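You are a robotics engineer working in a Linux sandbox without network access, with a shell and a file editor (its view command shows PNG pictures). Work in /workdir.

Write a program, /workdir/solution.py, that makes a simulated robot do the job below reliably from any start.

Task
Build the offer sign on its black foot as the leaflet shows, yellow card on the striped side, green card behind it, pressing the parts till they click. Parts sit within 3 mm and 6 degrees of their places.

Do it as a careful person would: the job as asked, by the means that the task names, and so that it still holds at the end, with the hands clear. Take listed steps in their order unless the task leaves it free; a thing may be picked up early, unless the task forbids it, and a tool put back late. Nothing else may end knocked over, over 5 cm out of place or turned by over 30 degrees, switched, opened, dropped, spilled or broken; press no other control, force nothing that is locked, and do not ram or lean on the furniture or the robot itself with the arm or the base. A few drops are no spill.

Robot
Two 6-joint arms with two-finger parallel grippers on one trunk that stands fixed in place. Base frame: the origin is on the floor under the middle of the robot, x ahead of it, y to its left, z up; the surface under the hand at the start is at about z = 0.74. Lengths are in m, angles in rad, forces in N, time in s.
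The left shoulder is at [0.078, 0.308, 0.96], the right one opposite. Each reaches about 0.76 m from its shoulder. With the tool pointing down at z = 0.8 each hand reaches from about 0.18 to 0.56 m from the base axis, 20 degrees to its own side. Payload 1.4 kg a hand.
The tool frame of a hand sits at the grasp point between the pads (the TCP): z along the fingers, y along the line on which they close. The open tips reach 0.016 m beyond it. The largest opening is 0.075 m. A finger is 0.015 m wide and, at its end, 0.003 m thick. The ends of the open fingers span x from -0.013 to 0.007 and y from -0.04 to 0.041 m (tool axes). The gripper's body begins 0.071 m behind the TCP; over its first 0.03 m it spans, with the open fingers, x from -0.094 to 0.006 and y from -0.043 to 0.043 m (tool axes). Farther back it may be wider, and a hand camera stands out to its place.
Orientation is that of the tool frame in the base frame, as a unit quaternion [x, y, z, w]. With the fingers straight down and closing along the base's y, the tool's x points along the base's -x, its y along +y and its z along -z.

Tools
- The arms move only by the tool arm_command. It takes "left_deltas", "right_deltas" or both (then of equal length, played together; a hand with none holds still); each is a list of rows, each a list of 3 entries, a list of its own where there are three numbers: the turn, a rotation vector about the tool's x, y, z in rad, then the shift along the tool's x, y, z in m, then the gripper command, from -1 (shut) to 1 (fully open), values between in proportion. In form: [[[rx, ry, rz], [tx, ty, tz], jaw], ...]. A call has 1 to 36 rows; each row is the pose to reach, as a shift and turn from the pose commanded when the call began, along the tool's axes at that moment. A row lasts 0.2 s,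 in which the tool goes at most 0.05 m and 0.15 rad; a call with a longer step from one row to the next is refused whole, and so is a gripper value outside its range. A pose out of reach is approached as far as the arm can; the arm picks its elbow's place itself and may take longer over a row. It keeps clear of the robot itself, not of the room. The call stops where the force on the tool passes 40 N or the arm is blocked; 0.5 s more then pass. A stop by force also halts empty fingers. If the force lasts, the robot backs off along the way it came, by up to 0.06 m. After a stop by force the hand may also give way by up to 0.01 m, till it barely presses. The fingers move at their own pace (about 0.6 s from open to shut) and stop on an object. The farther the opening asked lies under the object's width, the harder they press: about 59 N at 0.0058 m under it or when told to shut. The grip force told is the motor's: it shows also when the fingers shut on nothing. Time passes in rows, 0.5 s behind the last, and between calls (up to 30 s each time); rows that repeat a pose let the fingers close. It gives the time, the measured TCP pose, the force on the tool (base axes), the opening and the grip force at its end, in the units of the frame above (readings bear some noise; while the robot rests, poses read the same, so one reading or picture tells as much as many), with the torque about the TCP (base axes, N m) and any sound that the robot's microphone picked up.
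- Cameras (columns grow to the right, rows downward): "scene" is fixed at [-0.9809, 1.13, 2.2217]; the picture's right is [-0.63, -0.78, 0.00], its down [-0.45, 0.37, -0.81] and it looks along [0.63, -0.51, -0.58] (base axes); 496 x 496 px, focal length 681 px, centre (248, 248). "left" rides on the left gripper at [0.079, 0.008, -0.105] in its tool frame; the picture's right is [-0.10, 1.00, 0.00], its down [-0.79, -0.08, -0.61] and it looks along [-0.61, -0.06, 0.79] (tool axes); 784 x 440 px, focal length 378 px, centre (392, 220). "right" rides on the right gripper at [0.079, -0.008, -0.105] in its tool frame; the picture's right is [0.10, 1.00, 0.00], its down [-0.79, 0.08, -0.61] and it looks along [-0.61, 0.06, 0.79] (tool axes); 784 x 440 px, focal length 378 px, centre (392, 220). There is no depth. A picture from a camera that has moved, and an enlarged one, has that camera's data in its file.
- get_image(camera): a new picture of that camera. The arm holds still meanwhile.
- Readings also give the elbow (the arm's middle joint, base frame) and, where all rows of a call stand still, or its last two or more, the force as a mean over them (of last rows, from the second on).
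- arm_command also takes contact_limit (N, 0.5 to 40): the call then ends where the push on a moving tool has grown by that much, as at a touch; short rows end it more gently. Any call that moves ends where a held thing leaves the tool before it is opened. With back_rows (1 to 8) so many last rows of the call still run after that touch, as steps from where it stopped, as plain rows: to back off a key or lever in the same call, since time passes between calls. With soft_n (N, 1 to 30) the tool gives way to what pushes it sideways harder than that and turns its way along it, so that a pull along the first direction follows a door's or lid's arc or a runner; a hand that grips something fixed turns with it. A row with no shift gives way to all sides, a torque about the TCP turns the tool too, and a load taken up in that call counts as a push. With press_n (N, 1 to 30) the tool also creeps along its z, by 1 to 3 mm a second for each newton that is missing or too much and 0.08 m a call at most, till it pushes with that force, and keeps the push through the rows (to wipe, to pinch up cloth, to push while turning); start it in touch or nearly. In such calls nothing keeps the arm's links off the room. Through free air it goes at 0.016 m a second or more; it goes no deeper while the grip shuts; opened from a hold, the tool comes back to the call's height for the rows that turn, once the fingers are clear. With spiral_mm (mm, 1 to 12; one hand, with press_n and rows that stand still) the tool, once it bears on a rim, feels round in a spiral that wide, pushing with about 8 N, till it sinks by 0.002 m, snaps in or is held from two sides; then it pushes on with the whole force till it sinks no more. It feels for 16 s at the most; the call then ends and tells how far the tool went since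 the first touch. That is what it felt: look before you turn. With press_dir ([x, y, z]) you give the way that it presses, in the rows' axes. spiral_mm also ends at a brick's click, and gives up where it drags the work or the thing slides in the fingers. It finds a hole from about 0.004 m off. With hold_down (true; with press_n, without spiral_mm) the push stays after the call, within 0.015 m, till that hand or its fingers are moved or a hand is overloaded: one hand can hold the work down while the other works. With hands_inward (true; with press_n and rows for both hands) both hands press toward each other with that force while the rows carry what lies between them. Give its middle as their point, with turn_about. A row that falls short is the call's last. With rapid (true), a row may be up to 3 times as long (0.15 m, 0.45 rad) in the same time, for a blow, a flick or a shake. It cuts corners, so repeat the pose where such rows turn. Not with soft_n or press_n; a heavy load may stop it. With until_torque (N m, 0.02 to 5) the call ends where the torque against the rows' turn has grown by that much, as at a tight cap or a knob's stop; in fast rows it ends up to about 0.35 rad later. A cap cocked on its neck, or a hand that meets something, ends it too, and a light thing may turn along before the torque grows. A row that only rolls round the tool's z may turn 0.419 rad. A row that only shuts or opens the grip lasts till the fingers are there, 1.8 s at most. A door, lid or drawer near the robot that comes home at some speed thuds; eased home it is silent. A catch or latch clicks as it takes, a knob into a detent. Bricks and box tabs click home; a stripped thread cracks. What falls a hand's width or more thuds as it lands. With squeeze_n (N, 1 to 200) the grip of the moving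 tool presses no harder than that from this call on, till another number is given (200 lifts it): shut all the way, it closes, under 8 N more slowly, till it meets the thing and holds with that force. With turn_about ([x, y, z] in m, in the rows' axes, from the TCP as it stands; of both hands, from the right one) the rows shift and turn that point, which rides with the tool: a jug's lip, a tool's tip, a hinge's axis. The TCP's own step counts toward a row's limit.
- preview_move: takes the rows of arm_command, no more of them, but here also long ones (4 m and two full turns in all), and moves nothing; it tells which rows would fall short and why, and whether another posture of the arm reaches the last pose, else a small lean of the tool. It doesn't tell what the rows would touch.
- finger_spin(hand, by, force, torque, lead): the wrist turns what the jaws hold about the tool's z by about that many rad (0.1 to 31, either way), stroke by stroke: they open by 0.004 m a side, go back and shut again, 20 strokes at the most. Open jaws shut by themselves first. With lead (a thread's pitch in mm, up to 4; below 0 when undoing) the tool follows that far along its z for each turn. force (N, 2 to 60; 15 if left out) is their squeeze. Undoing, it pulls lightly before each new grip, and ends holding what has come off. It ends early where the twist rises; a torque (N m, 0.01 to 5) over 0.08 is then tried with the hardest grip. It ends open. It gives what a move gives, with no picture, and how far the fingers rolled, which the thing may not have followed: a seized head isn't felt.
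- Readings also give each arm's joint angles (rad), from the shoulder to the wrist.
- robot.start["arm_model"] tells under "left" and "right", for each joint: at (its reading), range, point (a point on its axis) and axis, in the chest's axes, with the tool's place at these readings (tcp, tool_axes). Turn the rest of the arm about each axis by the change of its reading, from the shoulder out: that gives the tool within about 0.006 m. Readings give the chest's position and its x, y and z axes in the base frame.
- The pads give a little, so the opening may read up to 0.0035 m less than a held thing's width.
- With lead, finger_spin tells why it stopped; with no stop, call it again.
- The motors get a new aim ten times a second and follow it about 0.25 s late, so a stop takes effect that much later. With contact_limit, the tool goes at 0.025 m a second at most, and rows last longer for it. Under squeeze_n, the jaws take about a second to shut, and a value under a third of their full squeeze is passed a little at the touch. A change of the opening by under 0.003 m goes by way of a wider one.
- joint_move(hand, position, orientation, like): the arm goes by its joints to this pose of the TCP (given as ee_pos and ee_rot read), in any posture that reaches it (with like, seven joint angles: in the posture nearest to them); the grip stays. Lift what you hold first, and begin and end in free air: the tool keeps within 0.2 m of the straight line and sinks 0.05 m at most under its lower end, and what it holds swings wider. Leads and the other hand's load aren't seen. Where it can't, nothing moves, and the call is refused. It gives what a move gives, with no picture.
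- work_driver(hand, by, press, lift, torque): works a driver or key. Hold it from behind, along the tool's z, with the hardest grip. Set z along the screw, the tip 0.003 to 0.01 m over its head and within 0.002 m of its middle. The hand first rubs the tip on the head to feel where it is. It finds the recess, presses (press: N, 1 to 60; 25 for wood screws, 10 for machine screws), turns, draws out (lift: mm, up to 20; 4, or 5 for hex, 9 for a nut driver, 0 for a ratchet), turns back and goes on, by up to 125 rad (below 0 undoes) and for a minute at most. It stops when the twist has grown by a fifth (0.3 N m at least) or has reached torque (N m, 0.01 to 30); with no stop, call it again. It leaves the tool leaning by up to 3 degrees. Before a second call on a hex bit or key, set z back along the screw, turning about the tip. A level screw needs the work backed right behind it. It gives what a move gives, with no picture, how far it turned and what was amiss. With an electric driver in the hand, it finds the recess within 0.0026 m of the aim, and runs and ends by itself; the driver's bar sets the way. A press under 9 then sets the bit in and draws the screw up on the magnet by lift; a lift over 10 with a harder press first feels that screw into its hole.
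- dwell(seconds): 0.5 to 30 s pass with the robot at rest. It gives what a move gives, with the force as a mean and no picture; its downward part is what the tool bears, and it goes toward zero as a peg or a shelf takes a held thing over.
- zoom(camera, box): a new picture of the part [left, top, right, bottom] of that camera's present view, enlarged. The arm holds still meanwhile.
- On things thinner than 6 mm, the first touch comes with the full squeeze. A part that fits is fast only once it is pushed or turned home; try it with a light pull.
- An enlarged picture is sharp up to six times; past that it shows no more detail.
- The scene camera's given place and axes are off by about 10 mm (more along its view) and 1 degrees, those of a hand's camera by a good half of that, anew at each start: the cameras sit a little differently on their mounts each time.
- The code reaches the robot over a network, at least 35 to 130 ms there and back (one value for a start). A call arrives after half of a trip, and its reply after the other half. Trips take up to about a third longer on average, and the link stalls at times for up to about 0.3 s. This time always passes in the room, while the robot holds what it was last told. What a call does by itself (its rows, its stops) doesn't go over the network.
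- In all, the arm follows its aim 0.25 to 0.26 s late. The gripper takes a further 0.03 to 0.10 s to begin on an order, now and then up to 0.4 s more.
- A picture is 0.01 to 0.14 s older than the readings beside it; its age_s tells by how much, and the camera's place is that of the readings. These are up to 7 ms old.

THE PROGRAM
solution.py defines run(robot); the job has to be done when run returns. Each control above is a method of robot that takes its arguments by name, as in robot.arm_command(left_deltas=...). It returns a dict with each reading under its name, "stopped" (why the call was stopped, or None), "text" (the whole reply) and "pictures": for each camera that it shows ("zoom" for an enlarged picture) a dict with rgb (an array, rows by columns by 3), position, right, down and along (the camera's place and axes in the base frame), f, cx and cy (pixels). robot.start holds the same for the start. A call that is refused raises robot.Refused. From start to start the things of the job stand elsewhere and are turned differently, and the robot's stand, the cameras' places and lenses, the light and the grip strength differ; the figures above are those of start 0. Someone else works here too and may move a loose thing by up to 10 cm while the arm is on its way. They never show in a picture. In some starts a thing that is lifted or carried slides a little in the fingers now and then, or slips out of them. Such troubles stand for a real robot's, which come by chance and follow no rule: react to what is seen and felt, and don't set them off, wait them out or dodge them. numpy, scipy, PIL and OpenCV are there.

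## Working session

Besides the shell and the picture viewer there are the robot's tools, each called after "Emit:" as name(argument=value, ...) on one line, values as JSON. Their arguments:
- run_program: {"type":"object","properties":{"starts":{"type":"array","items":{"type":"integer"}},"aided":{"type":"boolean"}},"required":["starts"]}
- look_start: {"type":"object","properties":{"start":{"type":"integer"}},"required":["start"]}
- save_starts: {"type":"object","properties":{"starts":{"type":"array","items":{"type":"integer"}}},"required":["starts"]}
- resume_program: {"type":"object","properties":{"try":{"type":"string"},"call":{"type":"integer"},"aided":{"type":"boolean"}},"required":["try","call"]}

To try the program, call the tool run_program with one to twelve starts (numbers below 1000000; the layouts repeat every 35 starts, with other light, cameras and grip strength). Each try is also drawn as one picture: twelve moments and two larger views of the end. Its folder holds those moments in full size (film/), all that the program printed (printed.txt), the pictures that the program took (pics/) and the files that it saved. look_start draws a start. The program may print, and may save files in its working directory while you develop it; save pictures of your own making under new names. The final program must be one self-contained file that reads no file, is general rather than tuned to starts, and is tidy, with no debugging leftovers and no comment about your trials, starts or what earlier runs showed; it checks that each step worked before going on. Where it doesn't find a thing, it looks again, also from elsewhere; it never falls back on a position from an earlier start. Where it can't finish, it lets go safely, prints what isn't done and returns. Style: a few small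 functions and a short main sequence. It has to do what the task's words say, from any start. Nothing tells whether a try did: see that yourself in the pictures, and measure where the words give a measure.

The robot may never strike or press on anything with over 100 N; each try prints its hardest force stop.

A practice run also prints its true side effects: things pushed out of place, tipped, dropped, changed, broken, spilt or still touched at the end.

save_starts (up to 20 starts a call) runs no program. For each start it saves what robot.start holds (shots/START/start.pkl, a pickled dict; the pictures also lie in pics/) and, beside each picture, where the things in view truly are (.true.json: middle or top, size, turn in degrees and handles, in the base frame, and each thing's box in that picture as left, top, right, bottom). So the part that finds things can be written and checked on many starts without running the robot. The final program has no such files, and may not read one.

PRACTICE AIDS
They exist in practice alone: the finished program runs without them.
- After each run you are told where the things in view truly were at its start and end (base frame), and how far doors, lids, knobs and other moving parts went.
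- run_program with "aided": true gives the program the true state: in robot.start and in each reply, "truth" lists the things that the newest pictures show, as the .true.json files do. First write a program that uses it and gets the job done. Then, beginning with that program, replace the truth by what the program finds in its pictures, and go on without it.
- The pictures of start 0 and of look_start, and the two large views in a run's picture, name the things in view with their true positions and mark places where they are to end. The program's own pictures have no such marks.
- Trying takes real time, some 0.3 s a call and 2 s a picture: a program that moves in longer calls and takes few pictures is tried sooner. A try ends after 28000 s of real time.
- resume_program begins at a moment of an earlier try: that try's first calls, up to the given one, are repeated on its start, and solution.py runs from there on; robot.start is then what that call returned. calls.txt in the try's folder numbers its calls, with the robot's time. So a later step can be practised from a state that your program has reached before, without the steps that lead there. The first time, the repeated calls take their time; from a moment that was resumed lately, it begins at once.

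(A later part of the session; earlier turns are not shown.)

Emit:
run_program(starts=[272,273,274,275,276,277,278,279,280,281,285,288])

```text
start 272: the program ran to its end; ended at 568 s after 336 calls; force stops 0; side effects: none; picture: runs/061_start272/film.png
truly, at the start (base frame, m): sign foot middle [0.586, -0.063, 0.757], turned 162.0 degrees; pointer arrow middle [0.365, 0.197, 0.751], turned 77.0 degrees; green offer card middle [0.504, 0.139, 0.782], turned -82.0 degrees; yellow offer card middle [0.549, 0.146, 0.782], turned -82.0 degrees; sign stem middle [0.39, -0.004, 0.784], turned -66.0 degrees; card frame middle [0.612, 0.154, 0.817], turned -82.0 degrees; top rail middle [0.316, 0.073, 0.75], turned 88.0 degrees; sale star middle [0.471, -0.04, 0.771], turned 93.0 degrees; number two block middle [0.61, -0.344, 0.756], turned -85.0 degrees
truly, at the end (base frame, m): sign foot middle [0.385, -0.106, 0.757], turned 150.0 degrees; pointer arrow middle [0.362, -0.093, 0.785], turned 150.0 degrees; green offer card middle [0.383, -0.11, 0.892], turned -30.0 degrees; yellow offer card middle [0.386, -0.102, 0.892], turned -30.0 degrees; sign stem middle [0.385, -0.106, 0.8], turned -30.0 degrees; card frame middle [0.385, -0.106, 0.884], turned 150.0 degrees; top rail middle [0.385, -0.106, 0.94], turned 150.0 degrees; sale star middle [0.385, -0.106, 0.973], turned -30.0 degrees
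The sign is built.

start 273: the program ran to its end; ended at 601 s after 340 calls; force stops 0; side effects: none; picture: runs/061_start273/film.png
truly, at the start (base frame, m): sign foot middle [0.487, -0.105, 0.757], turned -109.0 degrees; pointer arrow middle [0.316, -0.092, 0.751], turned -96.0 degrees; green offer card middle [0.384, 0.059, 0.782], turned -87.0 degrees; yellow offer card middle [0.429, 0.061, 0.782], turned -87.0 degrees; sign stem middle [0.388, -0.079, 0.784], turned -95.0 degrees; card frame middle [0.493, 0.064, 0.817], turned -87.0 degrees; top rail middle [0.324, -0.265, 0.75], turned -97.0 degrees; sale star middle [0.458, -0.283, 0.771], turned -50.0 degrees; parts block middle [0.443, 0.062, 0.758], turned -87.0 degrees
truly, at the end (base frame, m): sign foot middle [0.487, -0.105, 0.757], turned -109.0 degrees; pointer arrow middle [0.478, -0.13, 0.785], turned -109.0 degrees; green offer card middle [0.491, -0.106, 0.892], turned -109.0 degrees; yellow offer card middle [0.483, -0.103, 0.892], turned -109.0 degrees; sign stem middle [0.487, -0.105, 0.8], turned -109.0 degrees; card frame middle [0.487, -0.105, 0.884], turned -109.0 degrees; top rail middle [0.487, -0.105, 0.94], turned -109.0 degrees; sale star middle [0.487, -0.105, 0.973], turned 71.0 degrees; number two block middle [0.56, -0.444, 0.756], turned -85.0 degrees; number nine block middle [0.56, -0.507, 0.756], turned -94.0 degrees; number seven block middle [0.56, -0.57, 0.756], turned -99.0 degrees
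The sign is built.

start 274: the program ran to its end; ended at 557 s after 303 calls; force stops 0; side effects: none; picture: runs/061_start274/film.png
truly, at the start (base frame, m): sign foot middle [0.487, -0.157, 0.757], turned 2.0 degrees; pointer arrow middle [0.276, 0.042, 0.751], turned -112.0 degrees; green offer card middle [0.399, 0.06, 0.782], turned -101.0 degrees; yellow offer card middle [0.443, 0.052, 0.782], turned -101.0 degrees; sign stem middle [0.343, -0.132, 0.784], turned -117.0 degrees; card frame middle [0.505, 0.04, 0.817], turned -101.0 degrees; top rail middle [0.373, -0.282, 0.75], turned 82.0 degrees; sale star middle [0.465, -0.076, 0.771], turned -173.0 degrees; number two block middle [0.51, -0.444, 0.756], turned -85.0 degrees; parts block middle [0.456, 0.049, 0.758], turned -101.0 degrees; number nine block middle [0.51, -0.507, 0.756], turned -94.0 degrees; number three block middle [0.582, -0.444, 0.756], turned -91.0 degrees
truly, at the end (base frame, m): sign foot middle [0.487, -0.157, 0.757], turned 2.0 degrees; pointer arrow middle [0.513, -0.156, 0.785], turned 3.0 degrees; green offer card middle [0.486, -0.153, 0.892], turned -177.0 degrees; yellow offer card middle [0.486, -0.161, 0.892], turned -177.0 degrees; sign stem middle [0.487, -0.157, 0.8], turned -177.0 degrees; card frame middle [0.487, -0.157, 0.884], turned -177.0 degrees; top rail middle [0.487, -0.157, 0.94], turned 2.0 degrees; sale star middle [0.487, -0.157, 0.973], turned -178.0 degrees; number two block middle [0.51, -0.444, 0.756], turned -85.0 degrees; number nine block middle [0.51, -0.507, 0.756], turned -94.0 degrees; number seven block middle [0.51, -0.57, 0.756], turned -99.0 degrees; number three block middle [0.582, -0.444, 0.756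], turned -91.0 degrees; number six block middle [0.582, -0.507, 0.756], turned -94.0 degrees
The sign is built.

start 275: the program ran to its end; ended at 574 s after 318 calls; force stops 0; side effects: none; picture: runs/061_start275/film.png
truly, at the start (base frame, m): sign foot middle [0.384, -0.142, 0.757], turned 69.0 degrees; pointer arrow middle [0.243, 0.053, 0.751], turned -134.0 degrees; green offer card middle [0.385, 0.014, 0.782], turned -85.0 degrees; yellow offer card middle [0.43, 0.018, 0.782], turned -85.0 degrees; sign stem middle [0.388, -0.247, 0.784], turned -97.0 degrees; card frame middle [0.493, 0.023, 0.817], turned -85.0 degrees; top rail middle [0.281, -0.155, 0.75], turned 82.0 degrees; sale star middle [0.402, -0.314, 0.771], turned 10.0 degrees; number two block middle [0.51, -0.494, 0.756], turned -85.0 degrees; offer sign leaflet middle [0.641, -0.202, 0.873], turned -90.0 degrees; parts block middle [0.443, 0.019, 0.758], turned -85.0 degrees; number nine block middle [0.51, -0.557, 0.756], turned -94.0 degrees; number three block middle [0.582, -0.494, 0.756], turned -91.0 degrees
truly, at the end (base frame, m): sign foot middle [0.413, -0.151, 0.757], turned -15.0 degrees; pointer arrow middle [0.439, -0.159, 0.785], turned -15.0 degrees; green offer card middle [0.413, -0.148, 0.892], turned 165.0 degrees; yellow offer card middle [0.412, -0.156, 0.892], turned 165.0 degrees; sign stem middle [0.413, -0.151, 0.8], turned -105.0 degrees; card frame middle [0.413, -0.151, 0.884], turned -15.0 degrees; top rail middle [0.413, -0.151, 0.94], turned -15.0 degrees; sale star middle [0.413, -0.151, 0.973], turned -15.0 degrees; number two block middle [0.51, -0.494, 0.756], turned -85.0 degrees; number nine block middle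 [0.51, -0.557, 0.756], turned -94.0 degrees; number seven block middle [0.51, -0.62, 0.756], turned -99.0 degrees; number three block middle [0.582, -0.494, 0.756], turned -91.0 degrees
The sign is built.

start 276: the program ran to its end; ended at 481 s after 282 calls; force stops 0; side effects: none; picture: runs/061_start276/film.png
truly, at the start (base frame, m): sign foot middle [0.437, -0.109, 0.757], turned -91.0 degrees; pointer arrow middle [0.313, 0.024, 0.751], turned -1.0 degrees; green offer card middle [0.414, 0.038, 0.782], turned -72.0 degrees; yellow offer card middle [0.457, 0.052, 0.782], turned -72.0 degrees; sign stem middle [0.332, -0.117, 0.784], turned -75.0 degrees; card frame middle [0.517, 0.072, 0.817], turned -72.0 degrees; top rail middle [0.289, -0.205, 0.75], turned 137.0 degrees; sale star middle [0.32, 0.101, 0.771], turned 133.0 degrees; number two block middle [0.51, -0.444, 0.756], turned -85.0 degrees; number nine block middle [0.51, -0.507, 0.756], turned -94.0 degrees; number three block middle [0.582, -0.444, 0.756], turned -91.0 degrees; parts block middle [0.47, 0.057, 0.758], turned -72.0 degrees; number seven block middle [0.51, -0.57, 0.756], turned -99.0 degrees; number six block middle [0.582, -0.507, 0.756], turned -94.0 degrees
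truly, at the end (base frame, m): sign foot middle [0.437, -0.109, 0.757], turned -91.0 degrees; pointer arrow middle [0.436, -0.136, 0.785], turned -91.0 degrees; yellow offer card middle [0.433, -0.109, 0.892], turned -91.0 degrees; sign stem middle [0.437, -0.109, 0.8], turned -91.0 degrees; card frame middle [0.437, -0.109, 0.884], turned -91.0 degrees; top rail middle [0.437, -0.109, 0.94], turned -91.0 degrees; sale star middle [0.437, -0.109, 0.973], turned 89.0 degrees; number two block middle [0.51, -0.444, 0.756], turned -85.0 degrees; number nine block middle [0.51, -0.507, 0.756], turned -94.0 degrees; number seven block middle [0.51, -0.57, 0.756], turned -99.0 degrees; number three block middle [0.582, -0.444, 0.756], turned -91.0 degrees; number six block middle [0.582, -0.507, 0.756], turned -94.0 degrees
The sign is built.

start 277: the program ran to its end; ended at 575 s after 331 calls; force stops 0; side effects: none; picture: runs/061_start277/film.png
truly, at the start (base frame, m): sign foot middle [0.479, -0.196, 0.757], turned 62.0 degrees; pointer arrow middle [0.358, 0.114, 0.751], turned 172.0 degrees; green offer card middle [0.38, -0.03, 0.782], turned -82.0 degrees; yellow offer card middle [0.425, -0.023, 0.782], turned -82.0 degrees; sign stem middle [0.389, -0.148, 0.784], turned -122.0 degrees; card frame middle [0.488, -0.014, 0.817], turned -82.0 degrees; top rail middle [0.295, -0.243, 0.75], turned -169.0 degrees; sale star middle [0.246, -0.14, 0.771], turned 14.0 degrees; parts block middle [0.438, -0.021, 0.758], turned -82.0 degrees; number two block middle [0.51, -0.444, 0.756], turned -85.0 degrees; number nine block middle [0.51, -0.507, 0.756], turned -94.0 degrees; number three block middle [0.582, -0.444, 0.756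], turned -91.0 degrees; number six block middle [0.582, -0.507, 0.756], turned -94.0 degrees; number seven block middle [0.51, -0.57, 0.756], turned -99.0 degrees
truly, at the end (base frame, m): sign foot middle [0.477, -0.297, 0.757], turned 120.0 degrees; pointer arrow middle [0.464, -0.274, 0.785], turned 120.0 degrees; green offer card middle [0.474, -0.299, 0.892], turned 120.0 degrees; sign stem middle [0.477, -0.297, 0.8], turned -150.0 degrees; card frame middle [0.477, -0.297, 0.884], turned 120.0 degrees; top rail middle [0.477, -0.297, 0.94], turned -60.0 degrees; sale star middle [0.477, -0.297, 0.973], turned 120.0 degrees; number two block middle [0.51, -0.444, 0.756], turned -85.0 degrees; number nine block middle [0.51, -0.507, 0.756], turned -94.0 degrees; number seven block middle [0.51, -0.57, 0.756], turned -99.0 degrees; number three block middle [0.582, -0.444, 0.756], turned -91.0 degrees; number six block middle [0.582, -0.507, 0.756], turned -94.0 degrees
The sign is built.

start 278: the program ran to its end; ended at 754 s after 384 calls; force stops 0; side effects: none; picture: runs/061_start278/film.png
truly, at the start (base frame, m): sign foot middle [0.385, 0.059, 0.757], turned -120.0 degrees; pointer arrow middle [0.316, -0.129, 0.751], turned 174.0 degrees; green offer card middle [0.308, 0.219, 0.782], turned -91.0 degrees; yellow offer card middle [0.353, 0.218, 0.782], turned -91.0 degrees; sign stem middle [0.43, -0.048, 0.784], turned -76.0 degrees; card frame middle [0.416, 0.217, 0.817], turned -91.0 degrees; top rail middle [0.2, 0.09, 0.75], turned 75.0 degrees; sale star middle [0.23, -0.17, 0.771], turned -82.0 degrees; parts block middle [0.366, 0.218, 0.758], turned -91.0 degrees; offer sign leaflet middle [0.622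, 0.067, 0.873], turned -85.0 degrees; number two block middle [0.46, -0.294, 0.756], turned -85.0 degrees; number three block middle [0.532, -0.294, 0.756], turned -91.0 degrees; number nine block middle [0.46, -0.357, 0.756], turned -94.0 degrees
truly, at the end (base frame, m): sign foot middle [0.388, 0.028, 0.757], turned -135.0 degrees; pointer arrow middle [0.369, 0.009, 0.785], turned -136.0 degrees; green offer card middle [0.391, 0.024, 0.892], turned -136.0 degrees; yellow offer card middle [0.385, 0.031, 0.892], turned -136.0 degrees; sign stem middle [0.388, 0.028, 0.8], turned -46.0 degrees; card frame middle [0.388, 0.028, 0.884], turned 44.0 degrees; top rail middle [0.388, 0.028, 0.94], turned 44.0 degrees; sale star middle [0.388, 0.028, 0.973], turned -136.0 degrees; number seven block middle [0.46, -0.42, 0.756], turned -99.0 degrees; number nine block middle [0.46, -0.357, 0.756], turned -94.0 degrees; parts block middle [0.366, 0.217, 0.758], turned -91.0 degrees; number two block middle [0.46, -0.294, 0.756], turned -85.0 degrees; number one block middle [0.532, -0.42, 0.756], turned -83.0 degrees; number six block middle [0.532, -0.357, 0.756], turned -94.0 degrees; number three block middle [0.532, -0.294, 0.756], turned -91.0 degrees
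The sign is built.

start 279: the program ran to its end; ended at 518 s after 326 calls; force stops 0; side effects: none; picture: runs/061_start279/film.png
truly, at the start (base frame, m): sign foot middle [0.5, 0.06, 0.757], turned -113.0 degrees; pointer arrow middle [0.31, 0.244, 0.751], turned 115.0 degrees; green offer card middle [0.408, 0.235, 0.782], turned -94.0 degrees; yellow offer card middle [0.453, 0.232, 0.782], turned -94.0 degrees; sign stem middle [0.359, -0.007, 0.784], turned -68.0 degrees; card frame middle [0.516, 0.228, 0.817], turned -94.0 degrees; top rail middle [0.266, 0.107, 0.75], turned 108.0 degrees; sale star middle [0.461, -0.102, 0.771], turned 141.0 degrees; parts block middle [0.467, 0.231, 0.758], turned -94.0 degrees; number two block middle [0.51, -0.294, 0.756], turned -85.0 degrees; number nine block middle [0.51, -0.357, 0.756], turned -94.0 degrees
truly, at the end (base frame, m): sign foot middle [0.463, 0.045, 0.757], turned 150.0 degrees; pointer arrow middle [0.439, 0.058, 0.785], turned 150.0 degrees; green offer card middle [0.46, 0.042, 0.892], turned -30.0 degrees; card frame middle [0.463, 0.045, 0.884], turned -30.0 degrees; top rail middle [0.463, 0.045, 0.94], turned 150.0 degrees; sale star middle [0.463, 0.045, 0.973], turned 150.0 degrees; number seven block middle [0.51, -0.42, 0.756], turned -99.0 degrees; number nine block middle [0.51, -0.357, 0.756], turned -94.0 degrees; number two block middle [0.51, -0.294, 0.756], turned -85.0 degrees; parts block middle [0.466, 0.231, 0.758], turned -94.0 degrees; number one block middle [0.582, -0.42, 0.756], turned -83.0 degrees; number six block middle [0.582, -0.357, 0.756], turned -94.0 degrees
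The sign is built.

start 280: the program ran to its end; ended at 616 s after 364 calls; force stops 0; side effects: none; picture: runs/061_start280/film.png
truly, at the start (base frame, m): sign foot middle [0.512, -0.103, 0.757], turned -85.0 degrees; pointer arrow middle [0.318, -0.083, 0.751], turned -31.0 degrees; green offer card middle [0.465, 0.056, 0.782], turned -94.0 degrees; yellow offer card middle [0.51, 0.053, 0.782], turned -94.0 degrees; sign stem middle [0.348, -0.148, 0.784], turned -128.0 degrees; card frame middle [0.573, 0.049, 0.817], turned -94.0 degrees; top rail middle [0.415, -0.098, 0.75], turned 74.0 degrees; sale star middle [0.378, 0.002, 0.771], turned -163.0 degrees; parts block middle [0.523, 0.052, 0.758], turned -94.0 degrees; number two block middle [0.56, -0.444, 0.756], turned -85.0 degrees; number nine block middle [0.56, -0.507, 0.756], turned -94.0 degrees; number three block middle [0.632, -0.444, 0.756], turned -91.0 degrees
truly, at the end (base frame, m): sign foot middle [0.501, -0.188, 0.757], turned -135.0 degrees; pointer arrow middle [0.482, -0.206, 0.785], turned -136.0 degrees; yellow offer card middle [0.498, -0.185, 0.892], turned -135.0 degrees; sign stem middle [0.501, -0.188, 0.8], turned -135.0 degrees; card frame middle [0.501, -0.188, 0.884], turned -135.0 degrees; top rail middle [0.501, -0.188, 0.94], turned 45.0 degrees; sale star middle [0.501, -0.188, 0.973], turned -135.0 degrees; number two block middle [0.56, -0.444, 0.756], turned -85.0 degrees; number nine block middle [0.56, -0.507, 0.756], turned -94.0 degrees; number seven block middle [0.56, -0.57, 0.756], turned -99.0 degrees
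The sign is built.

start 281: the program ran to its end; ended at 619 s after 370 calls; force stops 0; side effects: none; picture: runs/061_start281/film.png
truly, at the start (base frame, m): sign foot middle [0.483, -0.098, 0.757], turned -72.0 degrees; pointer arrow middle [0.331, 0.074, 0.751], turned -10.0 degrees; green offer card middle [0.418, 0.062, 0.782], turned -92.0 degrees; yellow offer card middle [0.463, 0.06, 0.782], turned -92.0 degrees; sign stem middle [0.343, -0.074, 0.784], turned -64.0 degrees; card frame middle [0.527, 0.058, 0.817], turned -92.0 degrees; top rail middle [0.51, -0.334, 0.75], turned 10.0 degrees; sale star middle [0.317, -0.258, 0.771], turned 24.0 degrees; number two block middle [0.56, -0.444, 0.756], turned -85.0 degrees; parts block middle [0.477, 0.06, 0.758], turned -92.0 degrees; number nine block middle [0.56, -0.507, 0.756], turned -94.0 degrees
truly, at the end (base frame, m): sign foot middle [0.449, -0.165, 0.757], turned 15.0 degrees; pointer arrow middle [0.475, -0.158, 0.785], turned 15.0 degrees; green offer card middle [0.449, -0.161, 0.892], turned -165.0 degrees; yellow offer card middle [0.45, -0.169, 0.892], turned -165.0 degrees; sign stem middle [0.449, -0.165, 0.8], turned -75.0 degrees; card frame middle [0.449, -0.165, 0.884], turned -165.0 degrees; top rail middle [0.449, -0.165, 0.94], turned 15.0 degrees; sale star middle [0.449, -0.165, 0.973], turned 15.0 degrees; number two block middle [0.56, -0.444, 0.756], turned -85.0 degrees; number nine block middle [0.56, -0.507, 0.756], turned -94.0 degrees; number seven block middle [0.56, -0.57, 0.756], turned -99.0 degrees
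The sign is built.

start 285: the program ran to its end; ended at 557 s after 329 calls; force stops 0; side effects: none; picture: runs/061_start285/film.png
truly, at the start (base frame, m): sign foot middle [0.578, 0.019, 0.757], turned 4.0 degrees; pointer arrow middle [0.4, 0.118, 0.751], turned -150.0 degrees; green offer card middle [0.488, 0.21, 0.782], turned -86.0 degrees; yellow offer card middle [0.533, 0.213, 0.782], turned -86.0 degrees; sign stem middle [0.476, 0.032, 0.784], turned -106.0 degrees; card frame middle [0.597, 0.218, 0.817], turned -86.0 degrees; top rail middle [0.479, -0.156, 0.75], turned 170.0 degrees; sale star middle [0.691, 0.105, 0.771], turned 75.0 degrees; number two block middle [0.66, -0.294, 0.756], turned -85.0 degrees; parts block middle [0.547, 0.214, 0.758], turned -86.0 degrees
truly, at the end (base frame, m): sign foot middle [0.4, -0.005, 0.757], turned 90.0 degrees; pointer arrow middle [0.4, 0.022, 0.785], turned 90.0 degrees; green offer card middle [0.396, -0.005, 0.892], turned -90.0 degrees; yellow offer card middle [0.404, -0.005, 0.892], turned -90.0 degrees; sign stem middle [0.4, -0.005, 0.8], turned 180.0 degrees; card frame middle [0.4, -0.005, 0.884], turned -90.0 degrees; top rail middle [0.4, -0.005, 0.94], turned -90.0 degrees; sale star middle [0.4, -0.005, 0.973], turned 90.0 degrees
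The sign is built.

start 288: the program ran to its end; ended at 484 s after 285 calls; force stops 0; side effects: none; picture: runs/061_start288/film.png
truly, at the start (base frame, m): sign foot middle [0.45, -0.014, 0.757], turned -152.0 degrees; pointer arrow middle [0.299, 0.029, 0.751], turned 27.0 degrees; green offer card middle [0.393, 0.166, 0.782], turned -99.0 degrees; yellow offer card middle [0.437, 0.159, 0.782], turned -99.0 degrees; sign stem middle [0.491, -0.138, 0.784], turned -124.0 degrees; card frame middle [0.5, 0.149, 0.817], turned -99.0 degrees; top rail middle [0.354, -0.152, 0.75], turned -176.0 degrees; sale star middle [0.313, 0.239, 0.771], turned 29.0 degrees; number two block middle [0.51, -0.344, 0.756], turned -85.0 degrees; number nine block middle [0.51, -0.407, 0.756], turned -94.0 degrees; number six block middle [0.582, -0.407, 0.756], turned -94.0 degrees; number seven block middle [0.51, -0.47, 0.756], turned -99.0 degrees; offer sign leaflet middle [0.696, -0.068, 0.873], turned -103.0 degrees; number one block middle [0.582, -0.47, 0.756], turned -83.0 degrees; parts block middle [0.45, 0.157, 0.758], turned -99.0 degrees
truly, at the end (base frame, m): sign foot middle [0.45, -0.014, 0.757], turned -152.0 degrees; pointer arrow middle [0.427, -0.027, 0.785], turned -151.0 degrees; green offer card middle [0.453, -0.018, 0.892], turned -151.0 degrees; yellow offer card middle [0.448, -0.011, 0.892], turned -151.0 degrees; sign stem middle [0.45, -0.014, 0.8], turned -62.0 degrees; card frame middle [0.45, -0.014, 0.884], turned -151.0 degrees; top rail middle [0.45, -0.014, 0.94], turned -152.0 degrees; sale star middle [0.45, -0.014, 0.973], turned 29.0 degrees; number nine block middle [0.51, -0.407, 0.756], turned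 -94.0 degrees; number seven block middle [0.51, -0.47, 0.756], turned -99.0 degrees; number two block middle [0.51, -0.344, 0.756], turned -85.0 degrees; number six block middle [0.582, -0.407, 0.756], turned -94.0 degrees; number one block middle [0.582, -0.47, 0.756], turned -83.0 degrees; number three block middle [0.582, -0.344, 0.756], turned -91.0 degrees; parts block middle [0.45, 0.156, 0.758], turned -99.0 degrees
The sign is built.
```

```bash
cd /workdir; python3 dev/sum.py runs/061_* | cut -c1-300; cat dev/build.py
```

```text
061_start272 | foot@20 3.7r40 footmove | stem@45 1.1r20 x1 | arrow@76 2.9l30 x2 | frame@142 8.6l40 ~frame@146 x1 | green@177 3.0l40 x1 | yello@218 4.4l40 x1 | rail@255 1.8l35 x1 | star@286 2.7r20 
   <311 None ['heard: pop']> x1 | rail@316 1.5l50 tree2@316 tree2@318 x0 | 336 calls cpu 92
061_start273 | stem@20 1.2r20 ~stem@33 x1 | arrow@56 2.7r25 ~arrow@61 
   <61 TROUBLE arrow the arrow is not where it was> | arrow@75 4.7r40 ~stem@103 ~stem@113 x2 | frame@139 7.4r30 ~frame@143 x4 | green@201 3.2r40 x1 | yello@243 6.6r45 tree2@245 tree3@256 x1 | rail@278 2.5r30 x1 | star@307 3.1r30 x1 | 340 calls cpu 105
061_start274 | stem@20 1.0r20 x1 
   <53 NOTE shift 8.8 [ 0.295 -0.075]> | arrow@53 1.4r15 | arrow@75 3.6r10 x1 | frame@110 8.0r30 tree3@112 x1 | green@143 1.9r30 ~green@147 ~frame@189 x1 | yello@189 4.2r45 ~yello@193 x1 | rail@230 1.8r25 x1 | star@262 1.8r30 tree3@264 x1 | 303 calls cpu 126
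061_start275 | foot@20 3.4r5 
   <25 TROUBLE foot the foot is not where it was> | foot@35 3.4r5 footmove | stem@58 1.0r20 x1 | arrow@93 4.2l40 x1 | frame@130 7.4r25 tree2@130 x1 | green@163 4.6r25 ~green@167 ~green@175 ~frame@195 x1 | yello@215 6.1r35 x1 | rail@251 3.2r40 tree3@266 x1 | star@285 2.3r25 x1 | 318 calls cpu 115
061_start276 | stem@22 1.1r15 x1 | arrow@57 6.5r-5 tree3@72 tree2@72 tree2@72 x1 | frame@97 7.6r35 tree2@97 x1 | green@130 6.1l55 x1 | yello@174 5.9l55 x1 | rail@216 4.0r10 x1 | star@246 2.7r25 tree3@248 x1 | 282 calls cpu 99
061_start277 | foot@20 3.7r10 footmove | stem@43 1.2r20 ~foot@78 x1 | arrow@78 2.7r25 x1 | frame@121 4.6r25 ~foot@152 x1 | green@152 2.6r30 ~green@157 x1 | yello@195 5.5r40 ~yello@199 ~yello@201 x1 | rail@233 5.9r0 x1 | star@268 5.1r-10 
   <295 None ['heard: snap, pop']> ~rail@301 x1 | rail@301 2.3r40 tree5@303 
   <320 TROUBLE star the frame is not seen where it should be> | 331 calls cpu 100
061_start278 
   <21 NOTE drag 8.9 ('right', [[0.201, 0.108, 0.768], [0.271, 0.037, 0.768]], array([ 0.,  0., -1.]))> 
   <28 None ["right hand out of reach, approached as far as the arm can: row 5 (row 5: the arm would meet the robot's body; short by 0.004 m and 0.0 rad> 
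   <30 TROUBLE rail the right arm was stopped: out of reach> 
   <52 NOTE drag 8.9 ('right', [[0.189, 0.066, 0.768], [0.26, -0.005, 0.768]], array([ 0.,  0., -1.]))> | foot@80 2.9r40 footmove | stem@105 1.1r35 x1 | arrow@139 2.8r15 ~stem@168 x2 | frame@195 4.6l25 x1 | green@231 1.3r35 x1 | yello@277 4.8r55 tree2@290 x1 | rail@313 1.0r25 x1 | star@349 13.1r45 x
061_start279 | foot@20 3.9l15 footmove | stem@45 1.4l25 x1 | arrow@79 2.4l25 x2 | frame@131 4.3l25 x1 | green@171 1.8l30 x1 | yello@211 4.8l40 x1 | rail@252 1.3l25 x1 | star@290 1.5l30 x1 | 326 calls cpu 95
061_start280 | foot@20 3.5r10 footmove 
   <39 stopped in row 8 (right hand): the held thing left the tool; the commanded pose is now the measured one ['stopped in row 8 (right hand): the held> 
   <41 TROUBLE foot the right arm was stopped: stopped in row 8 (right hand): the held thing left the tool; the commanded pose is now the> | foot@52 3.7r25 footmove | stem@75 1.1r25 x1 | arrow@105 4.1r15 x1 | frame@148 8.9r40 x1 | green@180 1.9r30 ~green@187 ~green@190 x1 | yello@226 4.7r50 tree2@22
   <330 None ['heard: snap, pop']> x1 | rail@336 1.6r45 
   <353 TROUBLE star the frame is not seen where it should be> | 364 calls cpu 127
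061_start281 
   <5 NOTE belied block [0.475 0.06  0.752]> | foot@21 3.5r10 footmove | stem@43 1.1r20 x1 | arrow@78 4.1r0 ~foot@147 x4 | frame@147 8.7l45 x1 | green@189 1.2r25 x1 | yello@238 4.1r45 x1 | rail@280 1.3r35 x1 | star@313 3.6r10 tree3@315 tree4@326 
   <343 None ['heard: pop']> ~rail@348 x1 | rail@348 1.3r50 x0 | 370 calls cpu 99
061_start285 | foot@22 6.8r40 footmove 
   <40 stopped in row 5 (right hand): the arm was blocked; the commanded pose is now the measured one ['stops so far: 1', 'stopped in row 5 (right hand)> 
   <42 TROUBLE foot the right arm was stopped: stopped in row 5 (right hand): the arm was blocked; the commanded pose is now the measured> | stem@61 1.3r25 x1 | arrow@94 2.5l25 tree2@110 tree2@110 x1 | frame@132 7.1l25 tree2@132 x1 | green@171 2.7l35 tree3@184 tree2@185 tree2@185 ~frame@198 x1 | yel
061_start288 | stem@29 1.4r20 x1 | arrow@64 5.8l-10 x1 | frame@101 7.2l25 tree3@103 x1 | green@137 1.6r30 x1 | yello@178 6.3r55 tree2@191 x1 | rail@215 1.2r25 x1 | star@251 10.1l35 x1 | 285 calls cpu 106
import glob,sys
s=''.join(open(f).read() for f in sorted(glob.glob('/workdir/src/[a-y]_*.py')))
if 'final' in sys.argv: s=''.join(l for l in s.splitlines(True) if not l.rstrip().endswith('#D'))
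else: s+=open('/workdir/dev/tail.py').read()
open('/workdir/solution.py','w').write(s);compile(s,'s','exec');print(s.count('\n'),'lines')
```

```bash
cd /workdir; cat src/a_geom.py src/b_shape.py
```

```text
"""Builds the offer sign: stem, arrow, frame, green card, yellow card, top rail and star on the foot.

Every part has a small solid model whose edges are fitted to the hand cameras' pictures. One Kalman
filter holds the parts' poses and the arms' reading errors. One hand sets a part, the other watches.
"""
import collections
import contextlib
import copy
import functools
import itertools

import cv2
import numpy as np
from scipy.spatial import ConvexHull
from scipy.spatial.transform import Rotation

MM, DEG = 1e-3, np.pi / 180
TABLE = 0.74
SIDES = ('left', 'right')
OTHER = {'left': 'right', 'right': 'left'}
UP = np.array([0.0, 0.0, 1.0])


class Trouble(Exception):
    """A step did not work."""


# ---------------------------------------------------------------- poses

def norm(v):
    return np.linalg.norm(v, axis=-1)


def unit(v):
    return v / (norm(v)[..., None] + 1e-12)


def pose(shift=(0, 0, 0), turn=(0, 0, 0)):
    T = np.eye(4)
    T[:3, :3] = cv2.Rodrigues(np.array(turn, float))[0]
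    T[:3, 3] = shift
    return T


def from_twist(x):
    return pose(x[:3], x[3:])


def to_twist(T):
    R = T[:3, :3]
    w = np.array([R[2, 1] - R[1, 2], R[0, 2] - R[2, 0], R[1, 0] - R[0, 1]]) / 2
    sine, cosine = norm(w), (np.trace(R) - 1) / 2
    if cosine < -0.9:
        return np.r_[T[:3, 3], Rotation.from_matrix(R).as_rotvec()]
    return np.r_[T[:3, 3], w * (np.arctan2(sine, cosine) / sine if sine > 1e-9 else 1.0)]


def inv(T):
    out = np.eye(4)
    out[:3, :3] = T[:3, :3].T
    out[:3, 3] = -T[:3, :3].T @ T[:3, 3]
    return out


def adjoint(T):
    """Turns a small twist in the frame T into the same motion in the frame that T is given in."""
    (x, y, z), A = T[:3, 3], np.zeros((6, 6))
    A[:3, :3] = A[3:, 3:] = T[:3, :3]
    A[:3, 3:] = np.array([[0, -z, y], [z, 0, -x], [-y, x, 0]]) @ T[:3, :3]
    return A


def apply(T, points):
    return np.asarray(points) @ T[:3, :3].T + T[:3, 3]


def yawed(angle, shift=(0, 0, 0)):
    return pose(shift, (0, 0, angle))


def raised(T, height):
    return pose((0, 0, height)) @ T


def drawn_back(T, distance):
    return T @ pose((0, 0, -distance))


def gap(A, B):
    """Distance and angle between two poses."""
    x = to_twist(inv(A) @ B)
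    return norm(x[:3]), norm(x[3:])


def spread(*values):
    """Standard deviations of a twist, given in mm and degrees."""
    return np.array(values) * np.repeat([MM, DEG], 3)


# ---------------------------------------------------------------- arm kinematics

SHOULDER = {'left': np.array([0.06, 0.3, 0.96]), 'right': np.array([0.06, -0.3, 0.96])}
SHOULDER_OUT, UPPER_ARM, WRIST_DROP = 0.02, 0.264, 0.074
FOREARM, FOREARM_SKEW = np.hypot(0.245, 0.06), np.arctan2(0.06, 0.245)
WRIST_TO_TCP = np.array([0.044, 0.0, 0.1663])
JOINT_LOW, JOINT_HIGH = np.array([-2.0, -1.3, 0.4, -1.535, -1.535, -2.059]), np.array([2.0, 2.0, 3.0, 1.535, 1.535, 2.059])
STIFFNESS = np.array([80.0, 80.0, 80.0, 10.0, 10.0, 10.0])
LINK_MASSES = ((1, (0, 0, 0.13), 1.3), (2, (0, 0, 0.125), 1.0), (2, (0, 0, 0.25), 0.45), (3, (0, 0, -0.07), 0.45), (5, (0, 0, -0.056), 0.8))
DOWN = pose(turn=(0, np.pi, 0))


def pointing(place, yaw, tilt):
    """A tool pose whose fingers lean forward from straight down."""
    return yawed(yaw, place) @ pose(turn=(0, -tilt, 0)) @ DOWN


def solve_arm(side, T):
    """The joint angles for one or many tool poses; out of reach, the elbow's lies beyond its limit."""
    x, y, z = np.moveaxis(T[..., :3, 3] - T[..., :3, :3] @ WRIST_TO_TCP - SHOULDER[side], -1, 0)
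    swing, R = np.arctan2(y, x), np.moveaxis(T[..., :3, :3] * (-1, 1, -1), (-2, -1), (0, 1))
    out, across = np.cos(swing) * R[0] + np.sin(swing) * R[1], np.cos(swing) * R[1] - np.sin(swing) * R[0]
    pitch, lean, roll = np.arctan2(out[2], R[2, 2]), -np.arcsin(np.clip(across[2], -1, 1)), np.arctan2(across[0], across[1])
    r, z = np.hypot(x, y) + WRIST_DROP * np.sin(pitch) - SHOULDER_OUT, z + WRIST_DROP * np.cos(pitch)
    a, b, d = UPPER_ARM, FOREARM, np.hypot(r, z)
    lift = np.arctan2(r, z) - np.arccos(np.clip((a * a + d * d - b * b) / (2 * a * d), -1, 1))
    bend = np.arccos(np.clip((d * d - a * a - b * b) / (2 * a * b), -1, 1)) + FOREARM_SKEW
    return np.stack([swing, lift, bend, pitch + np.pi - lift - bend, lean, roll], -1)


def room(q):
    """How far the joints are from their nearest limit, and the wrist from the first joint's axis."""
    lift, bend, pitch = np.moveaxis(np.cumsum(q[..., 1:4], -1), -1, 0)
    out = SHOULDER_OUT + UPPER_ARM * np.sin(lift) + FOREARM * np.sin(bend - FOREARM_SKEW) + WRIST_DROP * np.sin(pitch)
    return np.minimum(np.minimum(q - JOINT_LOW, JOINT_HIGH - q).min(-1), 10 * (out - 0.07))


def links(side, q):
    """The frames of the six links, each at its joint, and the tool's."""
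    steps = (pose(SHOULDER[side], (0, 0, q[0])), pose((SHOULDER_OUT, 0, 0), (0, q[1], 0)),
             pose((0, 0, UPPER_ARM), (0, q[2] - FOREARM_SKEW, 0)), pose((0, 0, FOREARM), (0, q[3] + FOREARM_SKEW - np.pi, 0)),
             pose((0, 0, -WRIST_DROP), (q[4], 0, 0)), yawed(q[5]), DOWN @ pose(WRIST_TO_TCP))
    return np.array(list(itertools.accumulate(steps, np.matmul)))


def joint_twists(frames):
    """In columns, the motion that each joint gives, in the base frame."""
    axes = frames[np.arange(6), :3, (2, 1, 1, 1, 0, 2)]
    return np.c_[np.cross(frames[:6, :3, 3], axes), axes].T


def joint_torques(frames, force, point):
    return np.r_[force, np.cross(point, force)] @ joint_twists(frames)


def gravity_torques(frames):
    moments = np.zeros((6, 6))
    for link, point, mass in LINK_MASSES:
        x, y, _ = apply(frames[link], point)
        moments[:, :link + 1] += 9.8 * mass * np.array([[0, 0, -1, -y, x, 0]]).T
    return (moments * joint_twists(frames)).sum(0)


# ---------------------------------------------------------------- solid models

def ring(z, half_x, half_y, x=0.0, y=0.0):
    return [(x - half_x, y - half_y, z), (x + half_x, y - half_y, z), (x + half_x, y + half_y, z), (x - half_x, y + half_y, z)]


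def circle(z, radius, x=0.0, count=12):
    return [(x + radius * np.cos(a), radius * np.sin(a), z) for a in np.arange(count) * 2 * np.pi / count]


def block(z0, z1, *outline):
    return [ring(z0, *outline), ring(z1, *outline)]


def loop(points):
    return points + points[:1]


def plate(outline, half):
    """An upright flat piece with this (x, z) outline."""
    return [[(x, y, z) for x, z in outline] for y in (-half, half)]


class Shape:
    """Convex solids, each a stack of rings in mm, with points along their edges and along flat marks.

    tint: the colours in which it outdoes its surroundings; bevels: each solid's edge radius;
    smooth: solids that show only their rims; inner: solids that are seen against the shape itself.
    """

    def __init__(self, solids, marks=(), tint=(0, 0, 0), bevels=(), smooth=(), inner=(), light=(0, 0, 1), step=0.5, trusted=None):
        solids = [np.array(s, float) * MM for s in solids]
        self.tint, self.light, self.step = np.array(tint, float), np.array(light, float), step * MM
        planes, edges = [], []
        for k, rings in enumerate(solids):
            faces, lines = self.faces_and_edges(rings)
            planes.append(faces)
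            edges += [line + (bevels[k] * MM if k < len(bevels) else 0.0, k in smooth, k in inner, False) for line in lines]
        for mark in marks:
            mark = np.array(mark, float) * MM
            normal = unit(np.cross(mark[1] - mark[0], mark[2] - mark[1]) * 1e6)
            edges += [(a, b, normal, normal, 0.0, False, False, True) for a, b in zip(mark, mark[1:])]
        self.planes = np.vstack(planes)
        self.starts = np.cumsum([0] + [len(p) for p in planes[:-1]])
        self.corners = np.vstack([s.reshape(-1, 3) for s in solids])
        self.centre = (self.corners.min(0) + self.corners.max(0)) / 2
        self.core = solids[0].mean((0, 1))
        self.radius = norm(self.corners - self.centre).max()
        self.sample(edges, trusted)

    @staticmethod
    def faces_and_edges(rings):
        middle, count = rings.mean((0, 1)), rings.shape[1]

        def face(corners):
            centre = corners.mean(0)
            normal = unit(np.cross(corners - centre, np.roll(corners, -1, 0) - centre).sum(0) * 1e6)
            normal = normal * np.sign(normal @ (centre - middle))
            return np.r_[normal, normal @ centre]
        walls = [[face(np.array([a[i - 1], a[i], b[i], b[i - 1]])) for i in range(count)] for a, b in zip(rings, rings[1:])]
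        layers = [[face(rings[0])] * count] + walls + [[face(rings[-1])] * count]
        lines = [(r[i - 1], r[i], layers[k][i][:3], layers[k + 1][i][:3]) for k, r in enumerate(rings) for i in range(count)]
        lines += [(rings[k, i - 1], rings[k + 1, i - 1], wall[i - 1][:3], wall[i][:3]) for k, wall in enumerate(walls) for i in range(count)]
        box = np.c_[np.r_[np.eye(3), -np.eye(3)], np.r_[rings.max((0, 1)), -rings.min((0, 1))]]
        return np.unique(np.vstack([layers[0][0], layers[-1][0], *sum(walls, []), box]).round(8) + 0.0, axis=0), lines

    def sample(self, edges, trusted):
        """Points along the edges that show, for fitting, and sparser dots along all of them, for clearance."""
        a, b, *traits = (np.array(column) for column in zip(*edges))
        counts = np.maximum(1, (norm(b - a) / self.step).astype(int))
        edge = np.repeat(np.arange(len(edges)), counts)
        points = a[edge] + (b - a)[edge] * np.concatenate([(np.arange(n) + 0.5) / n for n in counts])[:, None]
        along, n1, n2, bevel, smooth, inner, mark = (v[edge] for v in [unit(b - a)] + traits)
        keep = self.distance(points) > -0.05 * MM
        for own, other in ((n1, n2), (n2, n1)):
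            beyond = points + 0.4 * MM * unit(other - own * np.sum(own * other, 1, keepdims=True))
            keep &= mark | (self.distance(beyond - 0.1 * MM * own) >= 0) | (self.distance(beyond + 0.1 * MM * own) <= 0)
        self.dots = np.vstack([np.unique(self.corners, axis=0), points[keep & ~mark][::12]])
        if trusted:
            keep &= trusted(points / MM, along)
        self.points, self.along, self.n1, self.n2, self.bevel, self.smooth, self.inner, self.mark = (
            v[keep] for v in (points, along, n1, n2, bevel, smooth, inner, mark))

    def distance(self, points):
        """About how far the points lie outside the shape."""
        outside = self.planes[:, :3] @ points.T - self.planes[:, 3:]
        return np.maximum.reduceat(outside, self.starts).min(0)

    def hides(self, points, eye, grow):
        """Whether the shape, grown by a margin, lies between each point and the eye."""
        near = points @ self.planes[:, :3].T - self.planes[:, 3] - grow
        far = self.planes[:, :3] @ eye - self.planes[:, 3] - grow
        with np.errstate(divide='ignore', invalid='ignore'):
            cross = near / (near - far)
        enter = np.where(near > 0, np.where(far > 0, 2.0, cross), 0.0)
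        leave = np.where((near <= 0) & (far > 0), cross, 1.0)
        return (np.maximum.reduceat(enter, self.starts, axis=1) < np.minimum.reduceat(leave, self.starts, axis=1)).any(1)


def clearance(bodies, others, enough=0.03):
    """The least distance between two lists of placed shapes, as far as it is under enough."""
    centres = np.array([apply(T, shape.centre) for shape, T in bodies])
    radii = np.array([shape.radius for shape, _ in bodies])
    for other, place in others:
        back = inv(place)
        for k in np.flatnonzero(other.distance(apply(back, centres)) - radii < enough):
            shape, T = bodies[k][0], back @ bodies[k][1]
            enough = min(enough, other.distance(apply(T, shape.dots)).min(), shape.distance(apply(inv(T), other.dots)).min())
    return enough


def hidden(points, eye, bodies, grow):
    """Whether one of the placed shapes lies between each point and the eye."""
    covered = np.zeros(len(points), bool)
    sight = points - eye
    for shape, T in bodies:
        centre = apply(T, shape.centre) - eye
        nearest = sight * np.clip(sight @ centre / np.sum(sight * sight, 1), 0, 1)[:, None]
        close = ~covered & (norm(nearest - centre) < shape.radius + 2 * grow)
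        if close.any():
            back = inv(T)
            covered[close] = shape.hides(apply(back, points[close] - (2 * grow + 0.5 * MM) * unit(sight[close])), apply(back, eye), grow)
    return covered
```

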